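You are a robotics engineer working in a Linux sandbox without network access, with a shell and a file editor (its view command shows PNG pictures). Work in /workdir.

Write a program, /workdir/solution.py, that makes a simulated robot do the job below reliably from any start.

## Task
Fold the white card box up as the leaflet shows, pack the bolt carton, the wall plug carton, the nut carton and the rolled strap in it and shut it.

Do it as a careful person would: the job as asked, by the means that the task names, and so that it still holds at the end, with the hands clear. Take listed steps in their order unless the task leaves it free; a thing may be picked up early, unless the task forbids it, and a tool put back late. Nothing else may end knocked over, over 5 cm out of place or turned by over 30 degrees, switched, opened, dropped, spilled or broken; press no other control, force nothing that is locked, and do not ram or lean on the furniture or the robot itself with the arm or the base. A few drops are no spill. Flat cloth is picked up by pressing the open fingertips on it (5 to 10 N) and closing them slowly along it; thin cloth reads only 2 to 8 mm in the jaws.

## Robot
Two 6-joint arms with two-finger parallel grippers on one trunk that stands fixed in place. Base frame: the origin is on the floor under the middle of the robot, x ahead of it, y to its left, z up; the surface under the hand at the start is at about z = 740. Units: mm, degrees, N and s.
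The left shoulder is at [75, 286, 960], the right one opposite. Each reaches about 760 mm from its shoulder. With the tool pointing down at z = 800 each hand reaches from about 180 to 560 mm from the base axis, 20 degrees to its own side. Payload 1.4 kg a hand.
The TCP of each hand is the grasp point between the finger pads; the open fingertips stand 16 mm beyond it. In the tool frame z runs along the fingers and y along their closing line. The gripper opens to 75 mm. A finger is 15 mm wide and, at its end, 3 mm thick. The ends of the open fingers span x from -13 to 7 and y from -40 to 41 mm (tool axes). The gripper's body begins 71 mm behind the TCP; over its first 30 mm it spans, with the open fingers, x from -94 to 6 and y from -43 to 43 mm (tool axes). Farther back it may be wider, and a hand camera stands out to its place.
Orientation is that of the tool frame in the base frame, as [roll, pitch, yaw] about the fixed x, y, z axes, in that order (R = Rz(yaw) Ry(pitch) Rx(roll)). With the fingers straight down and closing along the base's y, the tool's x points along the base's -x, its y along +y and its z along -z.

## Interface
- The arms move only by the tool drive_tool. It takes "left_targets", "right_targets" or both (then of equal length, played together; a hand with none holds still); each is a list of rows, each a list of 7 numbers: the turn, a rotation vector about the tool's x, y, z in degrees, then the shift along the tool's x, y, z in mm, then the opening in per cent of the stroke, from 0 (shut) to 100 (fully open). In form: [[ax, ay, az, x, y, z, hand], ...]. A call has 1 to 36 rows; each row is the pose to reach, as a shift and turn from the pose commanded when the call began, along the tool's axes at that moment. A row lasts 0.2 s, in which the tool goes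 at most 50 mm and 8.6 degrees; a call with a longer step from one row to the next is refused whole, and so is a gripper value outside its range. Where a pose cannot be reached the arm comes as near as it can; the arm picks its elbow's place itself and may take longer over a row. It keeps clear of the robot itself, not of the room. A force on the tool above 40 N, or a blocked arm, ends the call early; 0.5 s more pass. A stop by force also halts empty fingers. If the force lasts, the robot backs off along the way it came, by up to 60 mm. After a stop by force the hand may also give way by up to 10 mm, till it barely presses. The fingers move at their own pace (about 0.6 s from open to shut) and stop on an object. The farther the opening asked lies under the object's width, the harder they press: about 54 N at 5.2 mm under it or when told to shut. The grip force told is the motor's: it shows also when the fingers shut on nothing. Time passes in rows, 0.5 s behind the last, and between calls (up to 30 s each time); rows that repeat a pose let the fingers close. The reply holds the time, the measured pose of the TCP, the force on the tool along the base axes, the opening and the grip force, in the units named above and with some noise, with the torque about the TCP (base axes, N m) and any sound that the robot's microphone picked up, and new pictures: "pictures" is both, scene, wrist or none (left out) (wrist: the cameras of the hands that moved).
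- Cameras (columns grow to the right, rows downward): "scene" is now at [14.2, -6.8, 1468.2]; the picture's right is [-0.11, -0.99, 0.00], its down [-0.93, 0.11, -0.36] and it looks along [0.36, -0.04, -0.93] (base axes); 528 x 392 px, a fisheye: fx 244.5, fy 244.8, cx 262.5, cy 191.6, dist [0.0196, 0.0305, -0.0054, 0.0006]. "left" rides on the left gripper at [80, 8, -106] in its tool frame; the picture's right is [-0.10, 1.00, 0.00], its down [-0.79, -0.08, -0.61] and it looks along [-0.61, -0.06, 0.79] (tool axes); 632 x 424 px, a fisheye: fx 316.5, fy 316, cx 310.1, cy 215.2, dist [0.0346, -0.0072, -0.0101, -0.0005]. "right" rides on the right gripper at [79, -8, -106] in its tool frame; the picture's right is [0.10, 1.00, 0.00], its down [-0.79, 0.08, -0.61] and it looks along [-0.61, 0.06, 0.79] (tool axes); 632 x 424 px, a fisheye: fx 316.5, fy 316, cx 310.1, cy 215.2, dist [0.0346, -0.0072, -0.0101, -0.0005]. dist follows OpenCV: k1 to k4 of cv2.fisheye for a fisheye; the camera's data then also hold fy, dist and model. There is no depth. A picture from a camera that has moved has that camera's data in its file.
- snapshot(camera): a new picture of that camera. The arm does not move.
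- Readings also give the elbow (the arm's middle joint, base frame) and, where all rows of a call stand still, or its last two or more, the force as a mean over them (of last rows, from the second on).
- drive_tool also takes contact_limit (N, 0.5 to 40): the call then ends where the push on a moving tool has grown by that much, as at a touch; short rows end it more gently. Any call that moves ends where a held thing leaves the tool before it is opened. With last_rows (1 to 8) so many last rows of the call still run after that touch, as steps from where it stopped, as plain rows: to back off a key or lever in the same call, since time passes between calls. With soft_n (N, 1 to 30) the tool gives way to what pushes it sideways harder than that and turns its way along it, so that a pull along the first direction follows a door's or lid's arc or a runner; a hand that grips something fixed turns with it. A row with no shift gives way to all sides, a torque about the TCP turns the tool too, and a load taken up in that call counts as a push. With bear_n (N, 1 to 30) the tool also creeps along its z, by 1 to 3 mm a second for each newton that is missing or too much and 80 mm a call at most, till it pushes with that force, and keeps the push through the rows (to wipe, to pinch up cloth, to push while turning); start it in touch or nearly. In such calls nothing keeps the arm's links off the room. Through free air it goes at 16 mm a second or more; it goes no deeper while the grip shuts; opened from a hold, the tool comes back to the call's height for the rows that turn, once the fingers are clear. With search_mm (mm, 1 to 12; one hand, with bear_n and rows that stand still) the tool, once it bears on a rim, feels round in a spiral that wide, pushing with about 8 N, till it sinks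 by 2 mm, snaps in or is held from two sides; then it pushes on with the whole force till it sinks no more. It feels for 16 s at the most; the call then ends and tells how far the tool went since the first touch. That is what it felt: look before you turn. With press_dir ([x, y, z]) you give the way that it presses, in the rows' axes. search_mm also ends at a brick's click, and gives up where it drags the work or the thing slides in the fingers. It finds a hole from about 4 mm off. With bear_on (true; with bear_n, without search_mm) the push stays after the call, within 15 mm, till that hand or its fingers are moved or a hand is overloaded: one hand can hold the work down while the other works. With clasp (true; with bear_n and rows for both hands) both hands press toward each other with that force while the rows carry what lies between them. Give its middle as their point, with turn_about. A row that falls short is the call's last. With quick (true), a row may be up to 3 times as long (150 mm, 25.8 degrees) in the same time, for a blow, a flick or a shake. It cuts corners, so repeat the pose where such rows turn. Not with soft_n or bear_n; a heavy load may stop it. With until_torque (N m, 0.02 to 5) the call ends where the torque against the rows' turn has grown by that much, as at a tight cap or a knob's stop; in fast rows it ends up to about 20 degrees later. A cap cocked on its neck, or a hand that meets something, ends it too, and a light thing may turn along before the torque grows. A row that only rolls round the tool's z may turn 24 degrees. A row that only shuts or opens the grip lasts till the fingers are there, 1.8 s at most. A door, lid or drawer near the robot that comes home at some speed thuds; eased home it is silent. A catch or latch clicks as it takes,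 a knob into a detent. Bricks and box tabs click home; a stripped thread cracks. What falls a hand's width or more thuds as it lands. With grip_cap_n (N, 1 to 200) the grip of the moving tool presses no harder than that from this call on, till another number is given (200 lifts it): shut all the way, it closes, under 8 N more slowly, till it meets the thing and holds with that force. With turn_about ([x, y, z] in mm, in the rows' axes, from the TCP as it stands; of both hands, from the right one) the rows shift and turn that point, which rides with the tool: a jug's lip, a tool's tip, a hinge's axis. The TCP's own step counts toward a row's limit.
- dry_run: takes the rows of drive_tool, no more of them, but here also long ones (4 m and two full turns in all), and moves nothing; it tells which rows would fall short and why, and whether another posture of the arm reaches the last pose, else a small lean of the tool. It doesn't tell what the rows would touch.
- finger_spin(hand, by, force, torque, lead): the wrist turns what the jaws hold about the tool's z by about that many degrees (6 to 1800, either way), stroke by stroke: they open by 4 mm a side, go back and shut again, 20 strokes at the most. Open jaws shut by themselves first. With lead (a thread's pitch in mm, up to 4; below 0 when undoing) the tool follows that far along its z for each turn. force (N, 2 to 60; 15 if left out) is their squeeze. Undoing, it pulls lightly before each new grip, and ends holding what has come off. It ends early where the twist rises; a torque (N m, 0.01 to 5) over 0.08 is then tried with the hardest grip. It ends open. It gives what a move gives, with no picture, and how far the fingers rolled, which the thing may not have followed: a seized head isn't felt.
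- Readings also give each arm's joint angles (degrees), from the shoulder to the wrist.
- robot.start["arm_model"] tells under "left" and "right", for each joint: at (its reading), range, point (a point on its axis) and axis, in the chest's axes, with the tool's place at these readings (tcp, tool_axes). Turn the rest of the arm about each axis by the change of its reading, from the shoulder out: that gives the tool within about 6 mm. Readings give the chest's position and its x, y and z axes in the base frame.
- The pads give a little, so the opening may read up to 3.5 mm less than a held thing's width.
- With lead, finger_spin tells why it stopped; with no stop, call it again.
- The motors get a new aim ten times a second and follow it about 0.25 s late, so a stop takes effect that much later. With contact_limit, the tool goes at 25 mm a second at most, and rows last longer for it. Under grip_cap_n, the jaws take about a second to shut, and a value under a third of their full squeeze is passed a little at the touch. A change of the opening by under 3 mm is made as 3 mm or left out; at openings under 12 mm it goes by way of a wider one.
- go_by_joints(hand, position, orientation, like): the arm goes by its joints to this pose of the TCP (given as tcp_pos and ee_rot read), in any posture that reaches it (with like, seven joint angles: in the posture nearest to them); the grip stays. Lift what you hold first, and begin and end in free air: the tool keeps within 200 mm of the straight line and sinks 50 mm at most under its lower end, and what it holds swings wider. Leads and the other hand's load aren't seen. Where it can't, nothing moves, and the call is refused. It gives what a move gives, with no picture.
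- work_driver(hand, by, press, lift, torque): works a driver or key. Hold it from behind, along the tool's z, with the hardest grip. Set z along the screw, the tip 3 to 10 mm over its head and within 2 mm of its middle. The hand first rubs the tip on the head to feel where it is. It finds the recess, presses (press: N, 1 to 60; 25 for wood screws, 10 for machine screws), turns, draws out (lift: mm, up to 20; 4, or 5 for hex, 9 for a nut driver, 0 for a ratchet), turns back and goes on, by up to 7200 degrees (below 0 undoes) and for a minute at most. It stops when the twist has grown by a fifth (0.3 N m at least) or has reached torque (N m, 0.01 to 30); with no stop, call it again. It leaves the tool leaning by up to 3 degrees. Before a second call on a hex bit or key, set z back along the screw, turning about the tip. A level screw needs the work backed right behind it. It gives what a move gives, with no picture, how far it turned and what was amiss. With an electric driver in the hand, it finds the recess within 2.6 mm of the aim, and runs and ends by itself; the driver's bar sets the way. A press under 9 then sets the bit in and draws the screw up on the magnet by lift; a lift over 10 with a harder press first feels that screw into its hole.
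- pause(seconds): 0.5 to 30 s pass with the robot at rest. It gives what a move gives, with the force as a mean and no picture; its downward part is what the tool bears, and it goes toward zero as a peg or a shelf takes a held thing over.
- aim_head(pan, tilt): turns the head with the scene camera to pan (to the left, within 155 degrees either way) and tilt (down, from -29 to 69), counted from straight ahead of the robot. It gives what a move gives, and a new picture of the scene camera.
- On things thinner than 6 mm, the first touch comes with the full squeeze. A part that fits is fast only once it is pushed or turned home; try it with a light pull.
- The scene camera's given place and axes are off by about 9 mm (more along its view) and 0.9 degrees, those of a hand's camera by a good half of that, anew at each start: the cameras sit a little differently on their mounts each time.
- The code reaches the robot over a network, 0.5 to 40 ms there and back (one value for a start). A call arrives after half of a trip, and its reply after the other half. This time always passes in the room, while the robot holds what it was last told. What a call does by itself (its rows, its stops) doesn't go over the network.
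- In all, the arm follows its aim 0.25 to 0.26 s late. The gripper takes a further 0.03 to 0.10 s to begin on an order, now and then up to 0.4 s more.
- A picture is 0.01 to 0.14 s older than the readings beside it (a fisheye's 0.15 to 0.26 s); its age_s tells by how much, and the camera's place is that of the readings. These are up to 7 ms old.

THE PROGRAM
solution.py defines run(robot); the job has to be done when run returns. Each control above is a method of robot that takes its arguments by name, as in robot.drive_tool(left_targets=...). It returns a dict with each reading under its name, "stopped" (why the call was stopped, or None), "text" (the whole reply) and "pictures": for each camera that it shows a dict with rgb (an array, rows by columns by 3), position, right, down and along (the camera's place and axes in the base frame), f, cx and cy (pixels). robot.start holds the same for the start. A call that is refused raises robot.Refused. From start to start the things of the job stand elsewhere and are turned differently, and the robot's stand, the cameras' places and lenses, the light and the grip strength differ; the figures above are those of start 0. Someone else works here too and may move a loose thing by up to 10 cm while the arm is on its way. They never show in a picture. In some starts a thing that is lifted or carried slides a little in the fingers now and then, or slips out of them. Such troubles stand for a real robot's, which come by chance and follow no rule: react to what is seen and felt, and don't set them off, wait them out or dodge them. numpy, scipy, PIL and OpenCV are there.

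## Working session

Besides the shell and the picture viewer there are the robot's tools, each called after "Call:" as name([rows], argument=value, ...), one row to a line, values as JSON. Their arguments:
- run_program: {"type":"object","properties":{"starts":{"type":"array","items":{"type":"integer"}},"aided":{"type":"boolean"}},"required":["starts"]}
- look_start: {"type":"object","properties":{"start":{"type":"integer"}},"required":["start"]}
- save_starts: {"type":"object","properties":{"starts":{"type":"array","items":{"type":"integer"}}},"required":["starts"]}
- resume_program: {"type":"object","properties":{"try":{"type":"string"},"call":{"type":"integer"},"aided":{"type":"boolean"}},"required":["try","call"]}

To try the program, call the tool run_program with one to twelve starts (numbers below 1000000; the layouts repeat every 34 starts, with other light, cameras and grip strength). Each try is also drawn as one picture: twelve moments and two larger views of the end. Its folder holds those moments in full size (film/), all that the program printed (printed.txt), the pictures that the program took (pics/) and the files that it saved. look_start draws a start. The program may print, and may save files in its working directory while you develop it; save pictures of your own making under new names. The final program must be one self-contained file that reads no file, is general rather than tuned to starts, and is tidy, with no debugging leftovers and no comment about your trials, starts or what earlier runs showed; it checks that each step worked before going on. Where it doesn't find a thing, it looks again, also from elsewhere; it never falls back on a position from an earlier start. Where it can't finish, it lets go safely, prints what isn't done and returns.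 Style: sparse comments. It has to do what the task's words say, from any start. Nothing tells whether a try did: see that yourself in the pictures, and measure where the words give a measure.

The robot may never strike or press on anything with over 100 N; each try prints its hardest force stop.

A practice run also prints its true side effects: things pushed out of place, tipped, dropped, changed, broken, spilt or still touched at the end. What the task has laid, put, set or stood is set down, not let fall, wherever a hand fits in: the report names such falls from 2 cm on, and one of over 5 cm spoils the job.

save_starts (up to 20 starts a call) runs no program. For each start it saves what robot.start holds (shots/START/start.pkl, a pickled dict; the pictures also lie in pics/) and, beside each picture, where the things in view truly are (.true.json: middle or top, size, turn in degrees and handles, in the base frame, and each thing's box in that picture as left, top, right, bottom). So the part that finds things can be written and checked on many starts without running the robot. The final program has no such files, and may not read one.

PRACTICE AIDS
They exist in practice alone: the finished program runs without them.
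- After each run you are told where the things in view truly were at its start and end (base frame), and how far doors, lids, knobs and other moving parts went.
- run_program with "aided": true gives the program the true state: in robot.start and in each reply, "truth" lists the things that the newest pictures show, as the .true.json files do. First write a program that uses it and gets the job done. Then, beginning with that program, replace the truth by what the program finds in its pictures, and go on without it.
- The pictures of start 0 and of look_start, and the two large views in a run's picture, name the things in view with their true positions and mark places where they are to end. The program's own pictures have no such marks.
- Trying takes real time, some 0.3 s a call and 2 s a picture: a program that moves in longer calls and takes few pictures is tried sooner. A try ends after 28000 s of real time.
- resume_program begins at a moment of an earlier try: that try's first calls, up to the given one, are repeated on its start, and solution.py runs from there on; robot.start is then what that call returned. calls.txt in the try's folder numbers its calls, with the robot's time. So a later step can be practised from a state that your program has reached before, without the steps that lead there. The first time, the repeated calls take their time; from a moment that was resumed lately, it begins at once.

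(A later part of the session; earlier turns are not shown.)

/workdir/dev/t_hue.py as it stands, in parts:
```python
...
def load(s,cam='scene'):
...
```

Call:
run_program(starts=[557283,314,700,333,319,514,520,527,519,329], aided=true)

```text
start 557283: the program ran to its end; ended at 890 s after 418 calls; force stops 0; side effects: none; picture: runs/131_start557283/film.png
truly, at the start (base frame, mm): white card box middle [379.0, 165.0, 741.0], turned -2.0 degrees; bolt carton middle [469.0, -197.0, 763.0], turned 101.0 degrees; white card box inside top [379.0, 167.0, 743.0], turned -2.0 degrees; wall plug carton middle [536.0, -163.0, 763.0], turned 101.0 degrees; nut carton middle [617.0, -198.0, 763.0], turned 101.0 degrees; rolled strap middle [662.0, -113.0, 763.0], turned 101.0 degrees; white card box front wall middle [376.0, 62.0, 741.0], turned to -0.0 degrees (shut 90.0, open 0.0); white card box back wall middle [381.0, 268.0, 741.0], turned to -0.0 degrees (shut 90.0, open 0.0); white card box left side middle [251.0, 168.0, 741.0], turned to -0.0 degrees (shut 90.0, open 0.0); white card box wall top middle [375.0, 32.0, 741.0], turned to -0.0 degrees (shut 90.0, open 0.0); white card box right side middle [507.0, 162.0, 741.0], turned to 0.0 degrees (shut 90.0, open 0.0); white card box left front ear middle [248.0, 66.0, 741.0], turned to -0.0 degrees (shut 90.0, open 0.0); white card box left back ear middle [253.0, 271.0, 741.0], turned to 0.0 degrees (shut 90.0, open 0.0); wax tin lid middle [370.0, -460.0, 746.0], turned -90.0 degrees; wax pad middle [330.0, -388.0, 750.0], turned -90.0 degrees; white card box inner wall middle [374.0, 3.0, 741.0], turned to -0.0 degrees (shut 90.0, open 0.0)
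truly, at the end (base frame, mm): wax tin lid middle [370.0, -460.0, 746.0], turned -90.0 degrees; wax pad middle [330.0, -388.0, 750.0], turned -90.0 degrees; wax tin middle [370.0, -315.0, 761.0], turned -90.0 degrees; white card box back wall middle [401.0, 245.0, 768.0], turned to 88.4 degrees (shut 90.0, open 0.0); duster middle [570.0, -396.0, 762.0], its own corners [[646.0, -474.0, 741.0], [677.0, -362.0, 743.0], [523.0, -338.0, 741.0], [498.0, -529.0, 741.0]], 28% lying open; white card box left lid wing middle [311.0, 162.0, 772.0], turned to 88.0 degrees (shut 90.0, open 0.0); white card box lid middle [408.0, 174.0, 792.0], turned to 93.4 degrees (shut 90.0, open 0.0); white card box left side middle [308.0, 158.0, 768.0], turned to 89.5 degrees (shut 90.0, open 0.0); white card box right side middle [510.0, 178.0, 768.0], turned to 89.5 degrees (shut 90.0, open 0.0)
truly, parts that move: white card box front wall turns from 90 (shut) to 0 (open) degrees: -0 at the start, -2.8 to 90.5 on the way, 89.5 at the end; white card box back wall turns from 90 (shut) to 0 (open) degrees: -0 at the start, -1.4 to 90.5 on the way, 88.4 at the end; white card box left side turns from 90 (shut) to 0 (open) degrees: -0 at the start, -0 to 139.1 on the way, 89.5 at the end; white card box wall top turns from 90 (shut) to 0 (open) degrees: -0 at the start, -0.2 to 96.8 on the way, 84.8 at the end; white card box right side turns from 90 (shut) to 0 (open) degrees: 0 at the start, 0 to 140.3 on the way, 89.5 at the end; white card box left front ear turns from 90 (shut) to 0 (open) degrees: -0 at the start, -9.2 to 152 on the way, 89.6 at the end; white card box left back ear turns from 90 (shut) to 0 (open) degrees: 0 at the start, -9.1 to 152.2 on the way, 90.4 at the end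; white card box inner wall turns from 90 (shut) to 0 (open) degrees: -0 at the start, -0 to 110.1 on the way, 94.4 at the end
all steps done

start 314: the program ran to its end; ended at 878 s after 414 calls; force stops 0; side effects: none; picture: runs/131_start314/film.png
truly, at the start (base frame, mm): white card box middle [430.0, 139.0, 741.0], turned 2.0 degrees; bolt carton middle [522.0, -155.0, 763.0], turned 106.0 degrees; white card box inside top [430.0, 141.0, 743.0], turned 2.0 degrees; wall plug carton middle [586.0, -115.0, 763.0], turned 106.0 degrees; nut carton middle [669.0, -143.0, 763.0], turned 106.0 degrees; rolled strap middle [707.0, -54.0, 763.0], turned 106.0 degrees; white card box left side middle [302.0, 134.0, 741.0], turned to -0.0 degrees (shut 90.0, open 0.0); white card box left front ear middle [306.0, 31.0, 741.0], turned to -0.0 degrees (shut 90.0, open 0.0); white card box left back ear middle [298.0, 236.0, 741.0], turned to 0.0 degrees (shut 90.0, open 0.0); wax tin middle [420.0, -315.0, 761.0], turned -90.0 degrees; white card box inner wall middle [437.0, -23.0, 741.0], turned to -0.0 degrees (shut 90.0, open 0.0); white card box front wall middle [434.0, 36.0, 741.0], turned to -0.0 degrees (shut 90.0, open 0.0); white card box wall top middle [436.0, 6.0, 741.0], turned to -0.0 degrees (shut 90.0, open 0.0); wax pad middle [380.0, -388.0, 750.0], turned -90.0 degrees; white card box back wall middle [426.0, 242.0, 741.0], turned to -0.0 degrees (shut 90.0, open 0.0); white card box left lid wing middle [305.0, 339.0, 741.0], turned to 0.0 degrees (shut 90.0, open 0.0)
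truly, at the end (base frame, mm): wax tin lid middle [420.0, -460.0, 746.0], turned -90.0 degrees; wax pad middle [380.0, -388.0, 750.0], turned -90.0 degrees; wax tin middle [420.0, -315.0, 761.0], turned -90.0 degrees; white card box back wall middle [395.0, 261.0, 768.0], turned to 87.9 degrees (shut 90.0, open 0.0); duster middle [620.0, -396.0, 762.0], its own corners [[696.0, -474.0, 741.0], [727.0, -362.0, 743.0], [573.0, -338.0, 741.0], [548.0, -529.0, 741.0]], 28% lying open; white card box left lid wing middle [308.0, 175.0, 773.0], turned to 88.0 degrees (shut 90.0, open 0.0); white card box lid middle [404.0, 191.0, 793.0], turned to 93.3 degrees (shut 90.0, open 0.0); white card box left side middle [304.0, 170.0, 768.0], turned to 89.4 degrees (shut 90.0, open 0.0); white card box right side middle [506.0, 197.0, 768.0], turned to 89.4 degrees (shut 90.0, open 0.0)
truly, parts that move: white card box left side turns from 90 (shut) to 0 (open) degrees: -0 at the start, -0 to 139.3 on the way, 89.4 at the end; white card box left front ear turns from 90 (shut) to 0 (open) degrees: -0 at the start, -9.6 to 152.1 on the way, 89.6 at the end; white card box left back ear turns from 90 (shut) to 0 (open) degrees: 0 at the start, -9.5 to 152 on the way, 89.5 at the end; white card box inner wall turns from 90 (shut) to 0 (open) degrees: -0 at the start, -0 to 109.8 on the way, 93 at the end; white card box front wall turns from 90 (shut) to 0 (open) degrees: -0 at the start, -2.3 to 90.5 on the way, 89.5 at the end; white card box wall top turns from 90 (shut) to 0 (open) degrees: -0 at the start, -0.3 to 97.1 on the way, 86.2 at the end; white card box back wall turns from 90 (shut) to 0 (open) degrees: -0 at the start, -1.4 to 90.5 on the way, 87.9 at the end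; white card box left lid wing turns from 90 (shut) to 0 (open) degrees: 0 at the start, 0 to 144.1 on the way, 88 at the end
all steps done

start 700: the program ran to its end; ended at 1429 s after 926 calls; force stops 0; side effects: none; picture: runs/131_start700/film.png
truly, at the start (base frame, mm): white card box middle [447.0, 210.0, 741.0], turned -4.0 degrees; bolt carton middle [502.0, -140.0, 763.0], turned 87.0 degrees; white card box inside top [447.0, 212.0, 743.0], turned -4.0 degrees; wall plug carton middle [576.0, -125.0, 763.0], turned 87.0 degrees; nut carton middle [645.0, -179.0, 763.0], turned 87.0 degrees; rolled strap middle [710.0, -108.0, 763.0], turned 87.0 degrees; wax tin middle [420.0, -315.0, 761.0], turned -90.0 degrees; white card box left front ear middle [312.0, 117.0, 741.0], turned to -0.0 degrees (shut 90.0, open 0.0); white card box left side middle [319.0, 219.0, 741.0], turned to -0.0 degrees (shut 90.0, open 0.0); white card box front wall middle [440.0, 107.0, 741.0], turned to -0.0 degrees (shut 90.0, open 0.0); white card box wall top middle [438.0, 78.0, 741.0], turned to -0.0 degrees (shut 90.0, open 0.0); white card box inner wall middle [436.0, 48.0, 741.0], turned to -0.0 degrees (shut 90.0, open 0.0); wax pad middle [380.0, -388.0, 750.0], turned -90.0 degrees; white card box left back ear middle [326.0, 321.0, 741.0], turned to 0.0 degrees (shut 90.0, open 0.0); fittings board middle [607.0, -147.0, 746.0], turned 87.0 degrees; white card box back wall middle [454.0, 313.0, 741.0], turned to -0.0 degrees (shut 90.0, open 0.0)
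truly, at the end (base frame, mm): white card box middle [382.0, 86.0, 741.0], turned 37.0 degrees; bolt carton middle [501.0, -184.0, 763.0], turned 86.0 degrees; white card box inside top [381.0, 87.0, 743.0], turned 37.0 degrees; wall plug carton middle [548.0, -171.0, 763.0], turned 87.0 degrees; nut carton middle [645.0, -179.0, 763.0], turned 87.0 degrees; rolled strap middle [710.0, -108.0, 763.0], turned 87.0 degrees; wax tin lid middle [420.0, -460.0, 746.0], turned -90.0 degrees; wax pad middle [380.0, -388.0, 750.0], turned -90.0 degrees; white card box lid flap middle [267.0, 240.0, 907.0], turned to 57.9 degrees (shut 90.0, open 0.0); white card box right lid wing middle [373.0, 262.0, 842.0], turned to 85.6 degrees (shut 90.0, open 0.0); wax tin middle [420.0, -315.0, 761.0], turned -90.0 degrees; white card box lid middle [285.0, 215.0, 828.0], turned to 26.0 degrees (shut 90.0, open 0.0); white card box right back ear middle [396.0, 189.0, 768.0], turned to 87.5 degrees (shut 90.0, open 0.0); white card box left lid wing middle [215.0, 144.0, 842.0], turned to 83.6 degrees (shut 90.0, open 0.0); white card box back wall middle [323.0, 165.0, 755.0], turned to 30.3 degrees (shut 90.0, open 0.0); duster middle [620.0, -396.0, 762.0], its own corners [[696.0, -474.0, 741.0], [727.0, -362.0, 743.0], [573.0, -338.0, 741.0], [548.0, -529.0, 741.0]], 28% lying open
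truly, parts that move: white card box left front ear turns from 90 (shut) to 0 (open) degrees: -0 at the start, -4.5 to 151.5 on the way, 89.6 at the end; white card box left side turns from 90 (shut) to 0 (open) degrees: -0 at the start, -0 to 136.8 on the way, 89.1 at the end; white card box front wall turns from 90 (shut) to 0 (open) degrees: -0 at the start, -2.7 to 90.5 on the way, 89.5 at the end; white card box wall top turns from 90 (shut) to 0 (open) degrees: -0 at the start, -0.3 to 97.1 on the way, 84.3 at the end; white card box inner wall turns from 90 (shut) to 0 (open) degrees: -0 at the start, -1.6 to 109.2 on the way, 94.9 at the end; white card box left back ear turns from 90 (shut) to 0 (open) degrees: 0 at the start, -4.5 to 152.1 on the way, 87.9 at the end; white card box back wall turns from 90 (shut) to 0 (open) degrees: -0 at the start, -1.3 to 39 on the way, 30.3 at the end; white card box left lid wing turns from 90 (shut) to 0 (open) degrees: 0 at the start, 0 to 144.4 on the way, 83.6 at the end
FAILED in pack Failed('the bolt carton is not in the box')
FAILED in pack Failed('the bolt carton is not in the box')
FAILED in pack Failed('the bolt carton is not in the box')
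FAILED in pack Failed('the bolt carton is not in the box')
FAILED in pack Failed('the bolt carton is not in the box')
FAILED in pack Failed('the bolt carton is not in the box')
Stopped: the bolt carton is not in the box. Not done: packing, shutting the lid, sliding the box in from the bench's edge.

start 333: the program ran to its end; ended at 965 s after 463 calls; force stops 0; side effects: none; picture: runs/131_start333/film.png
truly, at the start (base frame, mm): white card box middle [509.0, 89.0, 741.0], turned 15.0 degrees; bolt carton middle [707.0, -224.0, 763.0], turned -81.0 degrees; white card box inside top [509.0, 90.0, 743.0], turned 15.0 degrees; wall plug carton middle [638.0, -255.0, 763.0], turned -81.0 degrees; nut carton middle [559.0, -216.0, 763.0], turned -81.0 degrees; rolled strap middle [510.0, -300.0, 763.0], turned -81.0 degrees; white card box left back ear middle [359.0, 154.0, 741.0], turned to 0.0 degrees (shut 90.0, open 0.0); white card box left side middle [386.0, 55.0, 741.0], turned to 0.0 degrees (shut 90.0, open 0.0); white card box left lid wing middle [343.0, 255.0, 741.0], turned to 0.0 degrees (shut 90.0, open 0.0); white card box left front ear middle [413.0, -44.0, 741.0], turned to -0.0 degrees (shut 90.0, open 0.0); white card box back wall middle [482.0, 188.0, 741.0], turned to -0.0 degrees (shut 90.0, open 0.0); wax tin middle [470.0, -415.0, 761.0], turned -90.0 degrees; white card box lid middle [457.0, 283.0, 741.0], turned to -0.0 degrees (shut 90.0, open 0.0); fittings board middle [603.0, -240.0, 746.0], turned -81.0 degrees; white card box front wall middle [537.0, -11.0, 741.0], turned to -0.0 degrees (shut 90.0, open 0.0); white card box inner wall middle [552.0, -68.0, 741.0], turned to -0.0 degrees (shut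 90.0, open 0.0)
truly, at the end (base frame, mm): wax pad middle [430.0, -488.0, 750.0], turned -90.0 degrees; wax tin lid middle [470.0, -560.0, 746.0], turned -90.0 degrees; wax tin middle [470.0, -415.0, 761.0], turned -90.0 degrees; white card box back wall middle [459.0, 249.0, 768.0], turned to 87.9 degrees (shut 90.0, open 0.0); white card box left lid wing middle [366.0, 169.0, 773.0], turned to 88.0 degrees (shut 90.0, open 0.0); white card box left side middle [362.0, 165.0, 768.0], turned to 89.4 degrees (shut 90.0, open 0.0); white card box lid middle [464.0, 179.0, 793.0], turned to 93.1 degrees (shut 90.0, open 0.0); duster middle [670.0, -496.0, 762.0], its own corners [[746.0, -574.0, 741.0], [777.0, -462.0, 743.0], [623.0, -438.0, 741.0], [598.0, -629.0, 741.0]], 28% lying open
truly, parts that move: white card box left back ear turns from 90 (shut) to 0 (open) degrees: 0 at the start, -6.2 to 152.1 on the way, 89.9 at the end; white card box left side turns from 90 (shut) to 0 (open) degrees: 0 at the start, 0 to 137.7 on the way, 89.4 at the end; white card box left lid wing turns from 90 (shut) to 0 (open) degrees: 0 at the start, 0 to 144.8 on the way, 88 at the end; white card box left front ear turns from 90 (shut) to 0 (open) degrees: -0 at the start, -6.2 to 151.3 on the way, 89.6 at the end; white card box back wall turns from 90 (shut) to 0 (open) degrees: -0 at the start, -1.3 to 90.5 on the way, 87.9 at the end; white card box lid turns from 90 (shut) to 0 (open) degrees: -0 at the start, -2.2 to 93.1 on the way, 93.1 at the end; white card box front wall turns from 90 (shut) to 0 (open) degrees: -0 at the start, -4.2 to 90.5 on the way, 89.5 at the end; white card box inner wall turns from 90 (shut) to 0 (open) degrees: -0 at the start,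 -1.6 to 109.7 on the way, 93.8 at the end
FAILED in prepare Failed('the box has been moved')
all steps done

start 319: the program ran to its end; ended at 912 s after 431 calls; force stops 0; side effects: none; picture: runs/131_start319/film.png
truly, at the start (base frame, mm): white card box middle [405.0, 223.0, 741.0], turned 1.0 degrees; bolt carton middle [688.0, -135.0, 763.0], turned -83.0 degrees; white card box inside top [405.0, 224.0, 743.0], turned 1.0 degrees; wall plug carton middle [618.0, -164.0, 763.0], turned -83.0 degrees; nut carton middle [540.0, -123.0, 763.0], turned -83.0 degrees; rolled strap middle [489.0, -205.0, 763.0], turned -83.0 degrees; wax tin lid middle [370.0, -460.0, 746.0], turned -90.0 degrees; wax pad middle [330.0, -388.0, 750.0], turned -90.0 degrees; white card box left front ear middle [279.0, 118.0, 741.0], turned to -0.0 degrees (shut 90.0, open 0.0); white card box left side middle [277.0, 221.0, 741.0], turned to 0.0 degrees (shut 90.0, open 0.0); wax tin middle [370.0, -315.0, 761.0], turned -90.0 degrees; white card box wall top middle [407.0, 90.0, 741.0], turned to -0.0 degrees (shut 90.0, open 0.0); white card box inner wall middle [408.0, 60.0, 741.0], turned to -0.0 degrees (shut 90.0, open 0.0); white card box front wall middle [407.0, 119.0, 741.0], turned to -0.0 degrees (shut 90.0, open 0.0); duster middle [570.0, -396.0, 762.0], its own corners [[646.0, -474.0, 741.0], [677.0, -362.0, 743.0], [523.0, -338.0, 741.0], [498.0, -529.0, 741.0]], 28% lying open; white card box left back ear middle [276.0, 323.0, 741.0], turned to 0.0 degrees (shut 90.0, open 0.0)
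truly, at the end (base frame, mm): wax tin lid middle [370.0, -460.0, 746.0], turned -90.0 degrees; wax pad middle [330.0, -388.0, 750.0], turned -90.0 degrees; wax tin middle [370.0, -315.0, 761.0], turned -90.0 degrees; white card box back wall middle [401.0, 241.0, 768.0], turned to 88.2 degrees (shut 90.0, open 0.0); duster middle [570.0, -396.0, 762.0], its own corners [[646.0, -474.0, 741.0], [677.0, -362.0, 743.0], [523.0, -338.0, 741.0], [498.0, -529.0, 741.0]], 28% lying open; white card box left lid wing middle [310.0, 159.0, 772.0], turned to 88.0 degrees (shut 90.0, open 0.0); white card box lid middle [407.0, 171.0, 792.0], turned to 93.4 degrees (shut 90.0, open 0.0); white card box left side middle [306.0, 155.0, 768.0], turned to 89.5 degrees (shut 90.0, open 0.0); white card box right side middle [509.0, 173.0, 768.0], turned to 89.5 degrees (shut 90.0, open 0.0)
truly, parts that move: white card box left front ear turns from 90 (shut) to 0 (open) degrees: -0 at the start, -4.3 to 151.6 on the way, 89.6 at the end; white card box left side turns from 90 (shut) to 0 (open) degrees: 0 at the start, 0 to 136.7 on the way, 89.5 at the end; white card box wall top turns from 90 (shut) to 0 (open) degrees: -0 at the start, -0.1 to 98 on the way, 85.6 at the end; white card box inner wall turns from 90 (shut) to 0 (open) degrees: -0 at the start, -0 to 109.7 on the way, 93.6 at the end; white card box front wall turns from 90 (shut) to 0 (open) degrees: -0 at the start, -4.1 to 90.6 on the way, 89.5 at the end; white card box left back ear turns from 90 (shut) to 0 (open) degrees: 0 at the start, -4.2 to 152.4 on the way, 90.3 at the end; white card box left lid wing turns from 90 (shut) to 0 (open) degrees: 0 at the start, -1.8 to 144.1 on the way, 88 at the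 end; white card box lid flap turns from 90 (shut) to 0 (open) degrees: 0 at the start, -12.1 to 106.6 on the way, 86.5 at the end
all steps done

start 514: the program ran to its end; ended at 913 s after 434 calls; force stops 0; side effects: none; picture: runs/131_start514/film.png
truly, at the start (base frame, mm): white card box middle [415.0, 117.0, 741.0], turned 2.0 degrees; bolt carton middle [552.0, -265.0, 763.0], turned -107.0 degrees; white card box inside top [414.0, 119.0, 743.0], turned 2.0 degrees; wall plug carton middle [476.0, -264.0, 763.0], turned -107.0 degrees; nut carton middle [422.0, -195.0, 763.0], turned -107.0 degrees; rolled strap middle [342.0, -250.0, 763.0], turned -107.0 degrees; fittings board middle [451.0, -235.0, 746.0], turned -107.0 degrees; white card box left front ear middle [291.0, 9.0, 741.0], turned to -0.0 degrees (shut 90.0, open 0.0); white card box left side middle [287.0, 112.0, 741.0], turned to 0.0 degrees (shut 90.0, open 0.0); white card box inner wall middle [422.0, -45.0, 741.0], turned to -0.0 degrees (shut 90.0, open 0.0); wax tin middle [370.0, -415.0, 761.0], turned -90.0 degrees; white card box front wall middle [419.0, 14.0, 741.0], turned to -0.0 degrees (shut 90.0, open 0.0); white card box left back ear middle [282.0, 214.0, 741.0], turned to 0.0 degrees (shut 90.0, open 0.0); white card box wall top middle [420.0, -16.0, 741.0], turned to -0.0 degrees (shut 90.0, open 0.0); white card box back wall middle [410.0, 221.0, 741.0], turned to -0.0 degrees (shut 90.0, open 0.0); wax pad middle [330.0, -488.0, 750.0], turned -90.0 degrees
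truly, at the end (base frame, mm): wax pad middle [330.0, -488.0, 750.0], turned -90.0 degrees; wax tin lid middle [370.0, -560.0, 746.0], turned -90.0 degrees; wax tin middle [370.0, -415.0, 761.0], turned -90.0 degrees; white card box back wall middle [392.0, 249.0, 768.0], turned to 88.4 degrees (shut 90.0, open 0.0); duster middle [570.0, -496.0, 762.0], its own corners [[646.0, -574.0, 741.0], [677.0, -462.0, 743.0], [523.0, -438.0, 741.0], [498.0, -629.0, 741.0]], 28% lying open; fittings board middle [451.0, -235.0, 746.0], turned -107.0 degrees; white card box left lid wing middle [301.0, 166.0, 773.0], turned to 88.0 degrees (shut 90.0, open 0.0); white card box lid middle [398.0, 178.0, 793.0], turned to 92.6 degrees (shut 90.0, open 0.0); white card box left side middle [297.0, 162.0, 768.0], turned to 89.4 degrees (shut 90.0, open 0.0); white card box right side middle [500.0, 181.0, 768.0], turned to 89.4 degrees (shut 90.0, open 0.0)
truly, parts that move: white card box left front ear turns from 90 (shut) to 0 (open) degrees: -0 at the start, -10.7 to 152 on the way, 89.6 at the end; white card box left side turns from 90 (shut) to 0 (open) degrees: 0 at the start, 0 to 139.8 on the way, 89.4 at the end; white card box inner wall turns from 90 (shut) to 0 (open) degrees: -0 at the start, -1.6 to 109.9 on the way, 94.3 at the end; white card box front wall turns from 90 (shut) to 0 (open) degrees: -0 at the start, -4.3 to 90.5 on the way, 89.5 at the end; white card box left back ear turns from 90 (shut) to 0 (open) degrees: 0 at the start, -10.7 to 151.9 on the way, 90.5 at the end; white card box wall top turns from 90 (shut) to 0 (open) degrees: -0 at the start, -0.2 to 96.8 on the way, 84.9 at the end; white card box back wall turns from 90 (shut) to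 0 (open) degrees: -0 at the start, -1.4 to 90.5 on the way, 88.4 at the end; white card box lid flap turns from 90 (shut) to 0 (open) degrees: 0 at the start, -11 to 104.9 on the way, 87.3 at the end
FAILED in pack Failed('the right arm cannot reach [ 567. -263.  891.]')
all steps done

start 520: the program ran to its end; ended at 915 s after 436 calls; force stops 0; side effects: none; picture: runs/131_start520/film.png
truly, at the start (base frame, mm): white card box middle [343.0, 126.0, 741.0], turned 8.0 degrees; bolt carton middle [501.0, -151.0, 763.0], turned -82.0 degrees; white card box inside top [342.0, 127.0, 743.0], turned 8.0 degrees; wall plug carton middle [431.0, -182.0, 763.0], turned -82.0 degrees; nut carton middle [353.0, -143.0, 763.0], turned -82.0 degrees; rolled strap middle [303.0, -226.0, 763.0], turned -82.0 degrees; white card box left front ear middle [231.0, 6.0, 741.0], turned to -0.0 degrees (shut 90.0, open 0.0); wax tin middle [320.0, -365.0, 761.0], turned -90.0 degrees; white card box front wall middle [357.0, 24.0, 741.0], turned to -0.0 degrees (shut 90.0, open 0.0); white card box left side middle [216.0, 107.0, 741.0], turned to -0.0 degrees (shut 90.0, open 0.0); white card box wall top middle [362.0, -6.0, 741.0], turned to -0.0 degrees (shut 90.0, open 0.0); fittings board middle [397.0, -167.0, 746.0], turned -82.0 degrees; white card box inner wall middle [366.0, -35.0, 741.0], turned to -0.0 degrees (shut 90.0, open 0.0); wax pad middle [280.0, -438.0, 750.0], turned -90.0 degrees; white card box left back ear middle [201.0, 209.0, 741.0], turned to 0.0 degrees (shut 90.0, open 0.0); white card box back wall middle [328.0, 228.0, 741.0], turned to -0.0 degrees (shut 90.0, open 0.0)
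truly, at the end (base frame, mm): wax tin lid middle [320.0, -510.0, 746.0], turned -90.0 degrees; wax pad middle [280.0, -438.0, 750.0], turned -90.0 degrees; wax tin middle [320.0, -365.0, 761.0], turned -90.0 degrees; duster middle [520.0, -446.0, 762.0], its own corners [[596.0, -524.0, 741.0], [627.0, -412.0, 743.0], [473.0, -388.0, 741.0], [448.0, -579.0, 741.0]], 28% lying open; white card box back wall middle [403.0, 245.0, 768.0], turned to 89.0 degrees (shut 90.0, open 0.0); white card box left lid wing middle [313.0, 162.0, 772.0], turned to 88.0 degrees (shut 90.0, open 0.0); white card box lid middle [410.0, 175.0, 793.0], turned to 92.4 degrees (shut 90.0, open 0.0); white card box left side middle [309.0, 159.0, 768.0], turned to 89.5 degrees (shut 90.0, open 0.0); fittings board middle [397.0, -167.0, 746.0], turned -82.0 degrees; white card box right side middle [512.0, 179.0, 768.0], turned to 89.5 degrees (shut 90.0, open 0.0)
truly, parts that move: white card box left front ear turns from 90 (shut) to 0 (open) degrees: -0 at the start, -9 to 151.3 on the way, 89.6 at the end; white card box front wall turns from 90 (shut) to 0 (open) degrees: -0 at the start, -2.6 to 90.5 on the way, 89.5 at the end; white card box left side turns from 90 (shut) to 0 (open) degrees: -0 at the start, -0 to 139 on the way, 89.5 at the end; white card box wall top turns from 90 (shut) to 0 (open) degrees: -0 at the start, -0 to 96.8 on the way, 85 at the end; white card box inner wall turns from 90 (shut) to 0 (open) degrees: -0 at the start, -0 to 109.1 on the way, 94.2 at the end; white card box left back ear turns from 90 (shut) to 0 (open) degrees: 0 at the start, -8.9 to 152.6 on the way, 91.1 at the end; white card box back wall turns from 90 (shut) to 0 (open)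 degrees: -0 at the start, -1.3 to 90.5 on the way, 89 at the end; white card box lid flap turns from 90 (shut) to 0 (open) degrees: 0 at the start, -11.5 to 111.5 on the way, 87.6 at the end
all steps done

start 527: the program ran to its end; ended at 859 s after 406 calls; force stops 0; side effects: none; picture: runs/131_start527/film.png
truly, at the start (base frame, mm): white card box middle [378.0, 173.0, 741.0], turned 0.0 degrees; bolt carton middle [559.0, -213.0, 763.0], turned -97.0 degrees; white card box inside top [378.0, 175.0, 743.0], turned 0.0 degrees; wall plug carton middle [484.0, -224.0, 763.0], turned -97.0 degrees; nut carton middle [418.0, -166.0, 763.0], turned -97.0 degrees; rolled strap middle [349.0, -234.0, 763.0], turned -97.0 degrees; white card box front wall middle [379.0, 70.0, 741.0], turned to -0.0 degrees (shut 90.0, open 0.0); white card box wall top middle [379.0, 40.0, 741.0], turned to -0.0 degrees (shut 90.0, open 0.0); white card box left front ear middle [251.0, 69.0, 741.0], turned to -0.0 degrees (shut 90.0, open 0.0); white card box inner wall middle [379.0, 11.0, 741.0], turned to -0.0 degrees (shut 90.0, open 0.0); white card box left side middle [250.0, 172.0, 741.0], turned to -0.0 degrees (shut 90.0, open 0.0); wax pad middle [330.0, -438.0, 750.0], turned -90.0 degrees; wax tin lid middle [370.0, -510.0, 746.0], turned -90.0 degrees; white card box right front ear middle [507.0, 72.0, 741.0], turned to -0.0 degrees (shut 90.0, open 0.0); wax tin middle [370.0, -365.0, 761.0], turned -90.0 degrees; white card box right side middle [506.0, 174.0, 741.0], turned to 0.0 degrees (shut 90.0, open 0.0)
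truly, at the end (base frame, mm): wax tin lid middle [370.0, -510.0, 746.0], turned -90.0 degrees; wax pad middle [330.0, -438.0, 750.0], turned -90.0 degrees; wax tin middle [370.0, -365.0, 761.0], turned -90.0 degrees; duster middle [570.0, -446.0, 762.0], its own corners [[646.0, -524.0, 741.0], [677.0, -412.0, 743.0], [523.0, -388.0, 741.0], [498.0, -579.0, 741.0]], 28% lying open; white card box back wall middle [405.0, 258.0, 768.0], turned to 87.8 degrees (shut 90.0, open 0.0); white card box left lid wing middle [317.0, 173.0, 773.0], turned to 88.0 degrees (shut 90.0, open 0.0); white card box lid middle [413.0, 188.0, 794.0], turned to 92.9 degrees (shut 90.0, open 0.0); white card box left side middle [313.0, 169.0, 768.0], turned to 89.4 degrees (shut 90.0, open 0.0); fittings board middle [454.0, -201.0, 746.0], turned -97.0 degrees; white card box right side middle [515.0, 194.0, 768.0], turned to 89.4 degrees (shut 90.0, open 0.0)
truly, parts that move: white card box front wall turns from 90 (shut) to 0 (open) degrees: -0 at the start, -5.2 to 90.5 on the way, 89.5 at the end; white card box wall top turns from 90 (shut) to 0 (open) degrees: -0 at the start, -0.2 to 97.4 on the way, 85.7 at the end; white card box left front ear turns from 90 (shut) to 0 (open) degrees: -0 at the start, -10.8 to 151.7 on the way, 89.6 at the end; white card box inner wall turns from 90 (shut) to 0 (open) degrees: -0 at the start, -1.6 to 109.2 on the way, 93.5 at the end; white card box left side turns from 90 (shut) to 0 (open) degrees: -0 at the start, -0 to 139.9 on the way, 89.4 at the end; white card box right front ear turns from 90 (shut) to 0 (open) degrees: -0 at the start, -12.5 to 151.7 on the way, 89.6 at the end; white card box right side turns from 90 (shut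) to 0 (open) degrees: 0 at the start, 0 to 140.7 on the way, 89.4 at the end; white card box lid flap turns from 90 (shut) to 0 (open) degrees: 0 at the start, -13 to 105.9 on the way, 86.8 at the end
all steps done

start 519: the program ran to its end; ended at 857 s after 407 calls; force stops 0; side effects: none; picture: runs/131_start519/film.png
truly, at the start (base frame, mm): white card box middle [438.0, 267.0, 741.0], turned 6.0 degrees; bolt carton middle [363.0, -94.0, 763.0], turned 102.0 degrees; white card box inside top [438.0, 269.0, 743.0], turned 6.0 degrees; wall plug carton middle [430.0, -59.0, 763.0], turned 102.0 degrees; nut carton middle [511.0, -93.0, 763.0], turned 102.0 degrees; rolled strap middle [555.0, -7.0, 763.0], turned 102.0 degrees; wax tin lid middle [370.0, -410.0, 746.0], turned -90.0 degrees; wax pad middle [330.0, -338.0, 750.0], turned -90.0 degrees; white card box left side middle [311.0, 253.0, 741.0], turned to 0.0 degrees (shut 90.0, open 0.0); white card box left front ear middle [322.0, 151.0, 741.0], turned to -0.0 degrees (shut 90.0, open 0.0); white card box left back ear middle [300.0, 355.0, 741.0], turned to 0.0 degrees (shut 90.0, open 0.0); wax tin middle [370.0, -265.0, 761.0], turned -90.0 degrees; white card box front wall middle [450.0, 164.0, 741.0], turned to -0.0 degrees (shut 90.0, open 0.0); white card box wall top middle [453.0, 135.0, 741.0], turned to -0.0 degrees (shut 90.0, open 0.0); white card box back wall middle [427.0, 370.0, 741.0], turned to -0.0 degrees (shut 90.0, open 0.0); white card box inner wall middle [456.0, 106.0, 741.0], turned to -0.0 degrees (shut 90.0, open 0.0)
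truly, at the end (base frame, mm): wax tin lid middle [370.0, -410.0, 746.0], turned -90.0 degrees; wax pad middle [330.0, -338.0, 750.0], turned -90.0 degrees; wax tin middle [370.0, -265.0, 761.0], turned -90.0 degrees; white card box back wall middle [393.0, 254.0, 768.0], turned to 88.2 degrees (shut 90.0, open 0.0); duster middle [570.0, -346.0, 762.0], its own corners [[646.0, -424.0, 741.0], [677.0, -311.0, 743.0], [523.0, -288.0, 741.0], [499.0, -478.0, 741.0]], 28% lying open; white card box left lid wing middle [304.0, 170.0, 772.0], turned to 88.0 degrees (shut 90.0, open 0.0); white card box lid middle [401.0, 183.0, 792.0], turned to 93.7 degrees (shut 90.0, open 0.0); white card box left side middle [300.0, 165.0, 768.0], turned to 89.6 degrees (shut 90.0, open 0.0); white card box right side middle [503.0, 189.0, 768.0], turned to 89.6 degrees (shut 90.0, open 0.0)
truly, parts that move: white card box left side turns from 90 (shut) to 0 (open) degrees: 0 at the start, 0 to 137.6 on the way, 89.6 at the end; white card box left front ear turns from 90 (shut) to 0 (open) degrees: -0 at the start, -6 to 151.6 on the way, 89.6 at the end; white card box left back ear turns from 90 (shut) to 0 (open) degrees: 0 at the start, -6 to 151.8 on the way, 89.8 at the end; white card box front wall turns from 90 (shut) to 0 (open) degrees: -0 at the start, -2.6 to 90.6 on the way, 89.5 at the end; white card box wall top turns from 90 (shut) to 0 (open) degrees: -0 at the start, -0.5 to 98.4 on the way, 86.9 at the end; white card box back wall turns from 90 (shut) to 0 (open) degrees: -0 at the start, -1.3 to 90.5 on the way, 88.2 at the end; white card box inner wall turns from 90 (shut) to 0 (open) degrees: -0 at the start, -0.7 to 108.9 on the way, 92.3 at the end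; white card box left lid wing turns from 90 (shut) to 0 (open) degrees: 0 at the start, 0 to 144.6 on the way, 88 at the end
all steps done

start 329: the program ran to its end; ended at 881 s after 412 calls; force stops 0; side effects: none; picture: runs/131_start329/film.png
truly, at the start (base frame, mm): white card box middle [379.0, 165.0, 741.0], turned -2.0 degrees; bolt carton middle [469.0, -197.0, 763.0], turned 101.0 degrees; white card box inside top [379.0, 167.0, 743.0], turned -2.0 degrees; wall plug carton middle [536.0, -163.0, 763.0], turned 101.0 degrees; nut carton middle [617.0, -198.0, 763.0], turned 101.0 degrees; rolled strap middle [662.0, -113.0, 763.0], turned 101.0 degrees; white card box left side middle [251.0, 168.0, 741.0], turned to -0.0 degrees (shut 90.0, open 0.0); white card box left front ear middle [248.0, 66.0, 741.0], turned to -0.0 degrees (shut 90.0, open 0.0); white card box front wall middle [376.0, 62.0, 741.0], turned to -0.0 degrees (shut 90.0, open 0.0); wax tin lid middle [370.0, -460.0, 746.0], turned -90.0 degrees; wax pad middle [330.0, -388.0, 750.0], turned -90.0 degrees; white card box wall top middle [375.0, 32.0, 741.0], turned to -0.0 degrees (shut 90.0, open 0.0); white card box inner wall middle [374.0, 3.0, 741.0], turned to -0.0 degrees (shut 90.0, open 0.0); white card box left back ear middle [253.0, 271.0, 741.0], turned to 0.0 degrees (shut 90.0, open 0.0); white card box back wall middle [381.0, 268.0, 741.0], turned to -0.0 degrees (shut 90.0, open 0.0); wax tin middle [370.0, -315.0, 761.0], turned -90.0 degrees
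truly, at the end (base frame, mm): wax tin lid middle [370.0, -460.0, 746.0], turned -90.0 degrees; wax pad middle [330.0, -388.0, 750.0], turned -90.0 degrees; wax tin middle [370.0, -315.0, 761.0], turned -90.0 degrees; white card box back wall middle [402.0, 247.0, 768.0], turned to 88.6 degrees (shut 90.0, open 0.0); duster middle [570.0, -396.0, 762.0], its own corners [[646.0, -474.0, 741.0], [677.0, -362.0, 743.0], [523.0, -338.0, 741.0], [498.0, -529.0, 741.0]], 28% lying open; white card box left lid wing middle [312.0, 164.0, 773.0], turned to 88.0 degrees (shut 90.0, open 0.0); white card box lid middle [409.0, 176.0, 793.0], turned to 92.6 degrees (shut 90.0, open 0.0); white card box left side middle [309.0, 160.0, 768.0], turned to 89.4 degrees (shut 90.0, open 0.0); white card box right side middle [511.0, 180.0, 768.0], turned to 89.4 degrees (shut 90.0, open 0.0)
truly, parts that move: white card box left side turns from 90 (shut) to 0 (open) degrees: -0 at the start, -0 to 139.1 on the way, 89.4 at the end; white card box left front ear turns from 90 (shut) to 0 (open) degrees: -0 at the start, -9.2 to 152.1 on the way, 89.6 at the end; white card box front wall turns from 90 (shut) to 0 (open) degrees: -0 at the start, -4 to 90.5 on the way, 89.5 at the end; white card box wall top turns from 90 (shut) to 0 (open) degrees: -0 at the start, -0.2 to 97 on the way, 85.6 at the end; white card box inner wall turns from 90 (shut) to 0 (open) degrees: -0 at the start, -1.6 to 109.3 on the way, 93.6 at the end; white card box left back ear turns from 90 (shut) to 0 (open) degrees: 0 at the start, -9.2 to 151.9 on the way, 90.2 at the end; white card box back wall turns from 90 (shut) to 0 (open) degrees: -0 at the start, -1.3 to 90.5 on the way, 88.6 at the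 end; white card box lid flap turns from 90 (shut) to 0 (open) degrees: 0 at the start, -11.9 to 106.9 on the way, 87.4 at the end
all steps done
```

```bash
cd /workdir; sed -n '/== pack/,$p' runs/131_start700/notes.txt | grep -v "False False\|LOW" | cut -c1-170 | head -40; echo; sed -n '/== pack/,/== shut/p' runs/131_start514/notes.txt | grep -v "False False" | cut -c1-170 | grep -B12 -A3 FAILED; grep -h "OFF\|SLIP" runs/131_*/notes.txt | awk '{print $2,$3,$NF}' | sort | awk '{a[$1" "$2]=a[$1" "$2]" "$3} END{for(k in a) print k,":",a[k]}' | cut -c1-400
```

```text
[288] == pack clock 626.2
[293] pack rs q 84 0.78 [369  87  37   0] err [-4.9  1.4  0.1  0. ]
[296] search_item<pack spot bolt carton scene [ 498. -136.  752.] ('err', array([-3.8,  3.7,  0.4]), -2, 'tilt', 0)
[297] search_item<pack spot wall plug carton scene [ 546. -166.  752.] ('err', array([-2.2,  5.3,  0.4]), -4, 'tilt', 0)
[298] search_item<pack spot nut carton scene [ 640. -173.  752.] ('err', array([-4.7,  5.6,  0.4]), -8, 'tilt', 0)
[299] search_item<pack spot rolled strap scene [ 705. -102.  752.] ('err', array([-5.3,  6. ,  0.4]), -87, 'tilt', 0)
[301] hover<pull<carry spot bolt carton right [ 497. -141.  752.] ('err', array([-5. , -1.1,  0.4]), 1, 'tilt', 0)
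[307] pull<carry<pack spot bolt carton right [ 498. -180.  752.] ('err', array([-5.2,  2.3,  0.4]), 0, 'tilt', 0)
[308] check<pack spot bolt carton right [ 498. -180.  752.] ('err', array([-5.2,  1.9,  0.4]), 0, 'tilt', 0)
[310] hover<pull<carry spot bolt carton right [ 498. -179.  752.] ('err', array([-5.2,  2.7,  0.4]), 2, 'tilt', 0)
[310] hover<pull<carry spot wall plug carton right [ 541. -169.  752.] ('err', array([-7.4,  2.1,  0.4]), -2, 'tilt', 0)
[316] pull<carry<pack spot bolt carton right [ 498. -177.  752.] ('err', array([-5.2,  5.1,  0.4]), 0, 'tilt', 0)
[317] check<pack spot bolt carton right [ 498. -177.  752.] ('err', array([-4.8,  5.5,  0.4]), 0, 'tilt', 0)
[319] hover<pull<carry spot bolt carton right [ 499. -181.  752.] ('err', array([-4. ,  1.5,  0.4]), 2, 'tilt', 0)
[319] hover<pull<carry spot wall plug carton right [ 542. -169.  752.] ('err', array([-6.2,  2.1,  0.4]), -2, 'tilt', 0)
[325] pull<carry<pack spot bolt carton right [ 498. -179.  752.] ('err', array([-5.2,  3.5,  0.4]), 0, 'tilt', 0)
[326] check<pack spot bolt carton right [ 497. -179.  752.] ('err', array([-5.6,  3.5,  0.4]), 0, 'tilt', 0)
[328] hover<pull<carry spot bolt carton right [ 497. -181.  752.] ('err', array([-5.6,  0.7,  0.4]), 2, 'tilt', 0)
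[328] hover<pull<carry spot wall plug carton right [ 541. -169.  752.] ('err', array([-7. ,  1.7,  0.4]), -2, 'tilt', 0)
[334] pull<carry<pack spot bolt carton right [ 499. -179.  752.] ('err', array([-4.4,  3.5,  0.4]), 0, 'tilt', 0)
[335] check<pack spot bolt carton right [ 499. -179.  752.] ('err', array([-4.4,  3.5,  0.4]), 0, 'tilt', 0)
[337] hover<pull<carry spot bolt carton right [ 499. -182.  752.] ('err', array([-4.4,  0.3,  0.4]), 2, 'tilt', 0)
[337] hover<pull<carry spot wall plug carton right [ 542. -170.  752.] ('err', array([-5.8,  0.9,  0.4]), -2, 'tilt', 0)
[343] pull<carry<pack spot bolt carton right [ 498. -179.  752.] ('err', array([-5.2,  3.5,  0.4]), 0, 'tilt', 0)
[344] check<pack spot bolt carton right [ 498. -179.  752.] ('err', array([-5.2,  3.5,  0.4]), 0, 'tilt', 0)
[346] hover<pull<carry spot bolt carton right [ 497. -180.  752.] ('err', array([-6. ,  2.3,  0.4]), 2, 'tilt', 0)
[346] hover<pull<carry spot wall plug carton right [ 542. -168.  752.] ('err', array([-5.8,  3.3,  0.4]), -4, 'tilt', 0)
[352] pull<carry<pack spot bolt carton right [ 498. -178.  752.] ('err', array([-5.2,  5.3,  0.4]), 0, 'tilt', 0)
[353] check<pack spot bolt carton right [ 497. -178.  752.] ('err', array([-5.6,  4.9,  0.4]), 0, 'tilt', 0)
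[355] hover<pull<carry spot bolt carton right [ 497. -182.  752.] ('err', array([-5.6,  0.9,  0.4]), 2, 'tilt', 0)
[355] hover<pull<carry spot wall plug carton right [ 542. -169.  752.] ('err', array([-6.2,  1.7,  0.4]), -4, 'tilt', 0)
[361] pull<carry<pack spot bolt carton right [ 499. -180.  752.] ('err', array([-4.4,  2.9,  0.4]), 0, 'tilt', 0)
[362] check<pack spot bolt carton right [ 499. -179.  752.] ('err', array([-4. ,  4.1,  0.4]), 0, 'tilt', 0)
[364] hover<pull<carry spot bolt carton right [ 498. -182.  752.] ('err', array([-5.2,  0.9,  0.4]), 2, 'tilt', 0)
[364] hover<pull<carry spot wall plug carton right [ 543. -170.  752.] ('err', array([-5.4,  1.3,  0.4]), -4, 'tilt', 0)
[370] pull<carry<pack spot bolt carton right [ 498. -182.  752.] ('err', array([-5.2,  0.9,  0.4]), 0, 'tilt', 0)
[371] check<pack spot bolt carton right [ 498. -179.  752.] ('err', array([-4.8,  3.7,  0.4]), 0, 'tilt', 0)
[373] hover<pull<carry spot bolt carton right [ 498. -183.  752.] ('err', array([-4.8,  0.5,  0.4]), 2, 'tilt', 0)
[373] hover<pull<carry spot wall plug carton right [ 543. -170.  752.] ('err', array([-4.6,  1.3,  0.4]), -4, 'tilt', 0)
[379] pull<carry<pack spot bolt carton right [ 499. -179.  752.] ('err', array([-4.4,  3.7,  0.4]), 0, 'tilt', 0)

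[340] carry<pack r q 40 0.66 [352  81  36   0] err [ 8.2 -0.4  0.1 -0. ]
[345] check<pack spot nut carton right [353. 115. 741.] ('err', array([ 5.7, -5.3, -2. ]), 0, 'tilt', 0)
[345] OFF nut carton 3.5
[347] hover<pick_up<carry spot wall plug carton right [ 488. -269.  750.] ('err', array([11.7, -5.4, -2.1]), 1, 'tilt', 0)
[347] hover<pick_up<carry spot bolt carton right [ 561. -269.  750.] ('err', array([ 9.3, -4.4, -2.1]), 1, 'tilt', 0)
[350] SLIP wall plug carton 2
[354] carry<pack r q 51 0.64 [354  80  36   0] err [ 9.5 -0.8 -0.1 -0. ]
[359] check<pack spot wall plug carton right [303.  78. 741.] ('err', array([ 7.5, -1.5, -2. ]), 0, 'tilt', 0)
[359] OFF wall plug carton 2.1
[361] hover<pick_up<carry spot bolt carton right [ 565. -267.  750.] ('err', array([13.3, -1.6, -2.1]), 1, 'tilt', 0)
[364] SLIP bolt carton 2
[365]   !! ferry<carry<pack stopped in row 3 (right hand): the held thing left the tool; the commanded pose is now the measured one
[368] FAILED Failed('the right arm cannot reach [ 567. -263.  891.]') 
[372] == pack clock 784.2
[374] approach<take_wall<seize r q 53 0.64 [357  82  36   0] err [12.7  1.5  0.1  0. ]
[381] pack rs q 78 0.65 [359  89  37   0] err [10.4  1.4  0.3  0. ]
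OFF rolled :  0.6 2.0 2.2 3.2 4.0 5.5 6.1 6.9 7.4
OFF nut :  10.9 2.6 2.8 3.1 3.5 3.7 3.9 5.8 8.5 8.9
SLIP wall :  0 0 0 2 2 2 2 4 6
OFF bolt :  2.4 2.6 2.8 3.2 4.3 5.6 5.8 6.6 7.5
SLIP nut :  0 2 2 2 2 4 4 4 4 4 6
OFF wall :  1.1 2.1 2.2 2.2 2.3 2.7 3.1 4.0 6.2
SLIP bolt :  0 0 0 10 2 2 2 2 4 4 8
```

```bash
cd /workdir; python3 - <<'E'
import pickle,numpy as np
np.set_printoptions(suppress=True,linewidth=200,precision=1)
L,K=pickle.load(open('runs/131_start514/log.pkl','rb'))
for l in L:
    r=l['now']
    if 362<=l['n']<=372 and 'right_opening' in r: print(l['n'],l['at'],l['tool']['right'][:3,3],l['want']['right'][:3,3],r['right_opening'],l['opening'],str(r['stopped'])[:60],r.get('heard'))
E
sed -n '/== pack/,/== shut/p' runs/131_start514/notes.txt | grep -v "False False" | cut -c1-170 | tail -14; python3 dev/t_pull.py 131 2>&1 | grep -v "Warn\|print(\|start700" | cut -c1-110
```

```text
362 pick_up<carry<pack [ 564.1 -266.9  772.7] [ 565.1 -267.3  773.8] 69.5 {'left': np.float64(36.0), 'right': np.float64(70.0)} None None
363 grip<pick_up<carry [ 562.4 -266.9  770.1] [ 565.1 -267.3  773.8] 35.6 {'left': np.float64(36.0), 'right': 15} None None
365 ferry<carry<pack [ 565.7 -267.1  811.7] [ 565.1 -267.3  810.8] 14.8 {'left': np.float64(36.0), 'right': np.float64(15.0)} stopped in row 3 (right hand): the held thing left the tool; None
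366 grip<carry<pack [ 565.4 -266.4  811.7] [ 565.7 -266.4  812.5] 32.8 {'left': np.float64(36.0), 'right': 33} None None
367 lift<carry<pack [ 566.4 -266.4  851.5] [ 565.7 -266.4  849.8] 32.8 {'left': np.float64(36.0), 'right': np.float64(33.0)} None None
368 back_off<pack [ 566.8 -266.4  854.6] [ 566.4 -266.4  851.5] 46.8 {'left': np.float64(36.0), 'right': 46.8} None None
369 travel<park<withdraw [ 566.8 -266.4  854.6] [ 566.4 -266.4  851.5] 46.8 {'left': np.float64(36.0), 'right': np.float64(46.8)} None None
370 anchor<travel<park [ 566.8 -266.4  854.6] [ 566.4 -266.4  851.5] 46.8 {'left': np.float64(36.0), 'right': np.float64(46.8)} None None
371 travel<park<withdraw [ 279.9 -521.4  923.9] [ 281.2 -521.2  922.7] 34.9 {'left': np.float64(36.0), 'right': np.float64(46.8)} None None
372 anchor<travel<park [ 279.9 -521.1  923. ] [ 281.2 -521.2  922.7] 34.9 {'left': np.float64(36.0), 'right': np.float64(36.0)} None None
[361] hover<pick_up<carry spot bolt carton right [ 565. -267.  750.] ('err', array([13.3, -1.6, -2.1]), 1, 'tilt', 0)
[364] SLIP bolt carton 2
[365]   !! ferry<carry<pack stopped in row 3 (right hand): the held thing left the tool; the commanded pose is now the measured one
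[368] FAILED Failed('the right arm cannot reach [ 567. -263.  891.]') 
[372] == pack clock 784.2
[374] approach<take_wall<seize r q 53 0.64 [357  82  36   0] err [12.7  1.5  0.1  0. ]
[381] pack rs q 78 0.65 [359  89  37   0] err [10.4  1.4  0.3  0. ]
[384] search_item<pack spot bolt carton scene [ 560. -260.  750.] ('err', array([ 3.3,  4.8, -2.2]), 2, 'tilt', 0)
[386] hover<pick_up<carry spot bolt carton right [ 570. -269.  750.] ('err', array([13.3, -4.4, -2.2]), 0, 'tilt', 0)
[389] SLIP bolt carton 2
[393] carry<pack r q 52 0.70 [359  87  37   0] err [10.2 -0.6  0.3  0. ]
[398] check<pack spot bolt carton right [353.  49. 741.] ('err', array([ 9. , -2. , -1.9]), -1, 'tilt', 0)
[398] OFF bolt carton 6.6
[398] == shut clock 838.7
131_start314 307 wall  far 531 skid -2.2 side 1.4 dz -2.1 way 61 slip along -0.8 across -2.2 F [-4.9 -3.1 14.9
131_start314 330 nut c far 602 skid -1.2 side 1.2 dz -1.9 way 131 slip along -0.2 across -5.0 F [-6.7 -3.5 14.
131_start314 353 rolle far 660 skid 4.4 side 0.8 dz 0.2 way 199 slip along 6.1 across -6.9 F [-5.  -1.9 10. ]
131_start319 326 nut c far 503 skid -3.7 side 0.4 dz -4.6 way 60 slip along -0.9 across 1.3 F [-0.7 -1.7 13.9]
131_start319 350 wall  far 564 skid -3.2 side 1.9 dz -5.4 way 120 slip along -1.8 across 2.3 F [-6.  -1.9 10.4
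131_start319 373 bolt  far 635 skid -2.3 side 2.6 dz -5.0 way 192 slip along 0.4 across 3.0 F [-4.9 -2.8 15.6]
131_start329 326 nut c far 555 skid -2.7 side 0.2 dz -4.2 way 108 slip along -2.5 across 1.0 F [-2.2 -2.6 13.3
131_start329 350 rolle far 616 skid 1.3 side 2.1 dz -2.9 way 178 slip along 1.6 across 3.1 F [-1.6 -0.7 11.4]
131_start333 354 nut c far 500 skid -2.3 side 1.0 dz -2.3 way 60 slip along -1.1 across 0.8 F [-2.6 -0.4 12.9]
131_start333 379 wall  far 573 skid -2.0 side 2.0 dz -2.4 way 128 slip along -3.5 across 1.5 F [-3.  -1.6 16.2
131_start333 402 bolt  far 644 skid -1.2 side 0.5 dz -1.6 way 202 slip along -0.9 across 1.2 F [-6.8 -3.3 14.1
131_start514 312 nut c far 383 skid -4.2 side 0.7 dz -2.4 way 22 slip along -1.3 across -0.0 F [-2.9 -2.7 13.2
131_start557283 333 nut c far 557 skid -2.5 side 1.5 dz -4.7 way 108 slip along -1.7 across 1.6 F [-3.5 -1.  1
131_start557283 356 rolle far 617 skid 2.7 side 1.9 dz -4.2 way 179 slip along 1.4 across 2.4 F [-5.6 -1.6 10.
```

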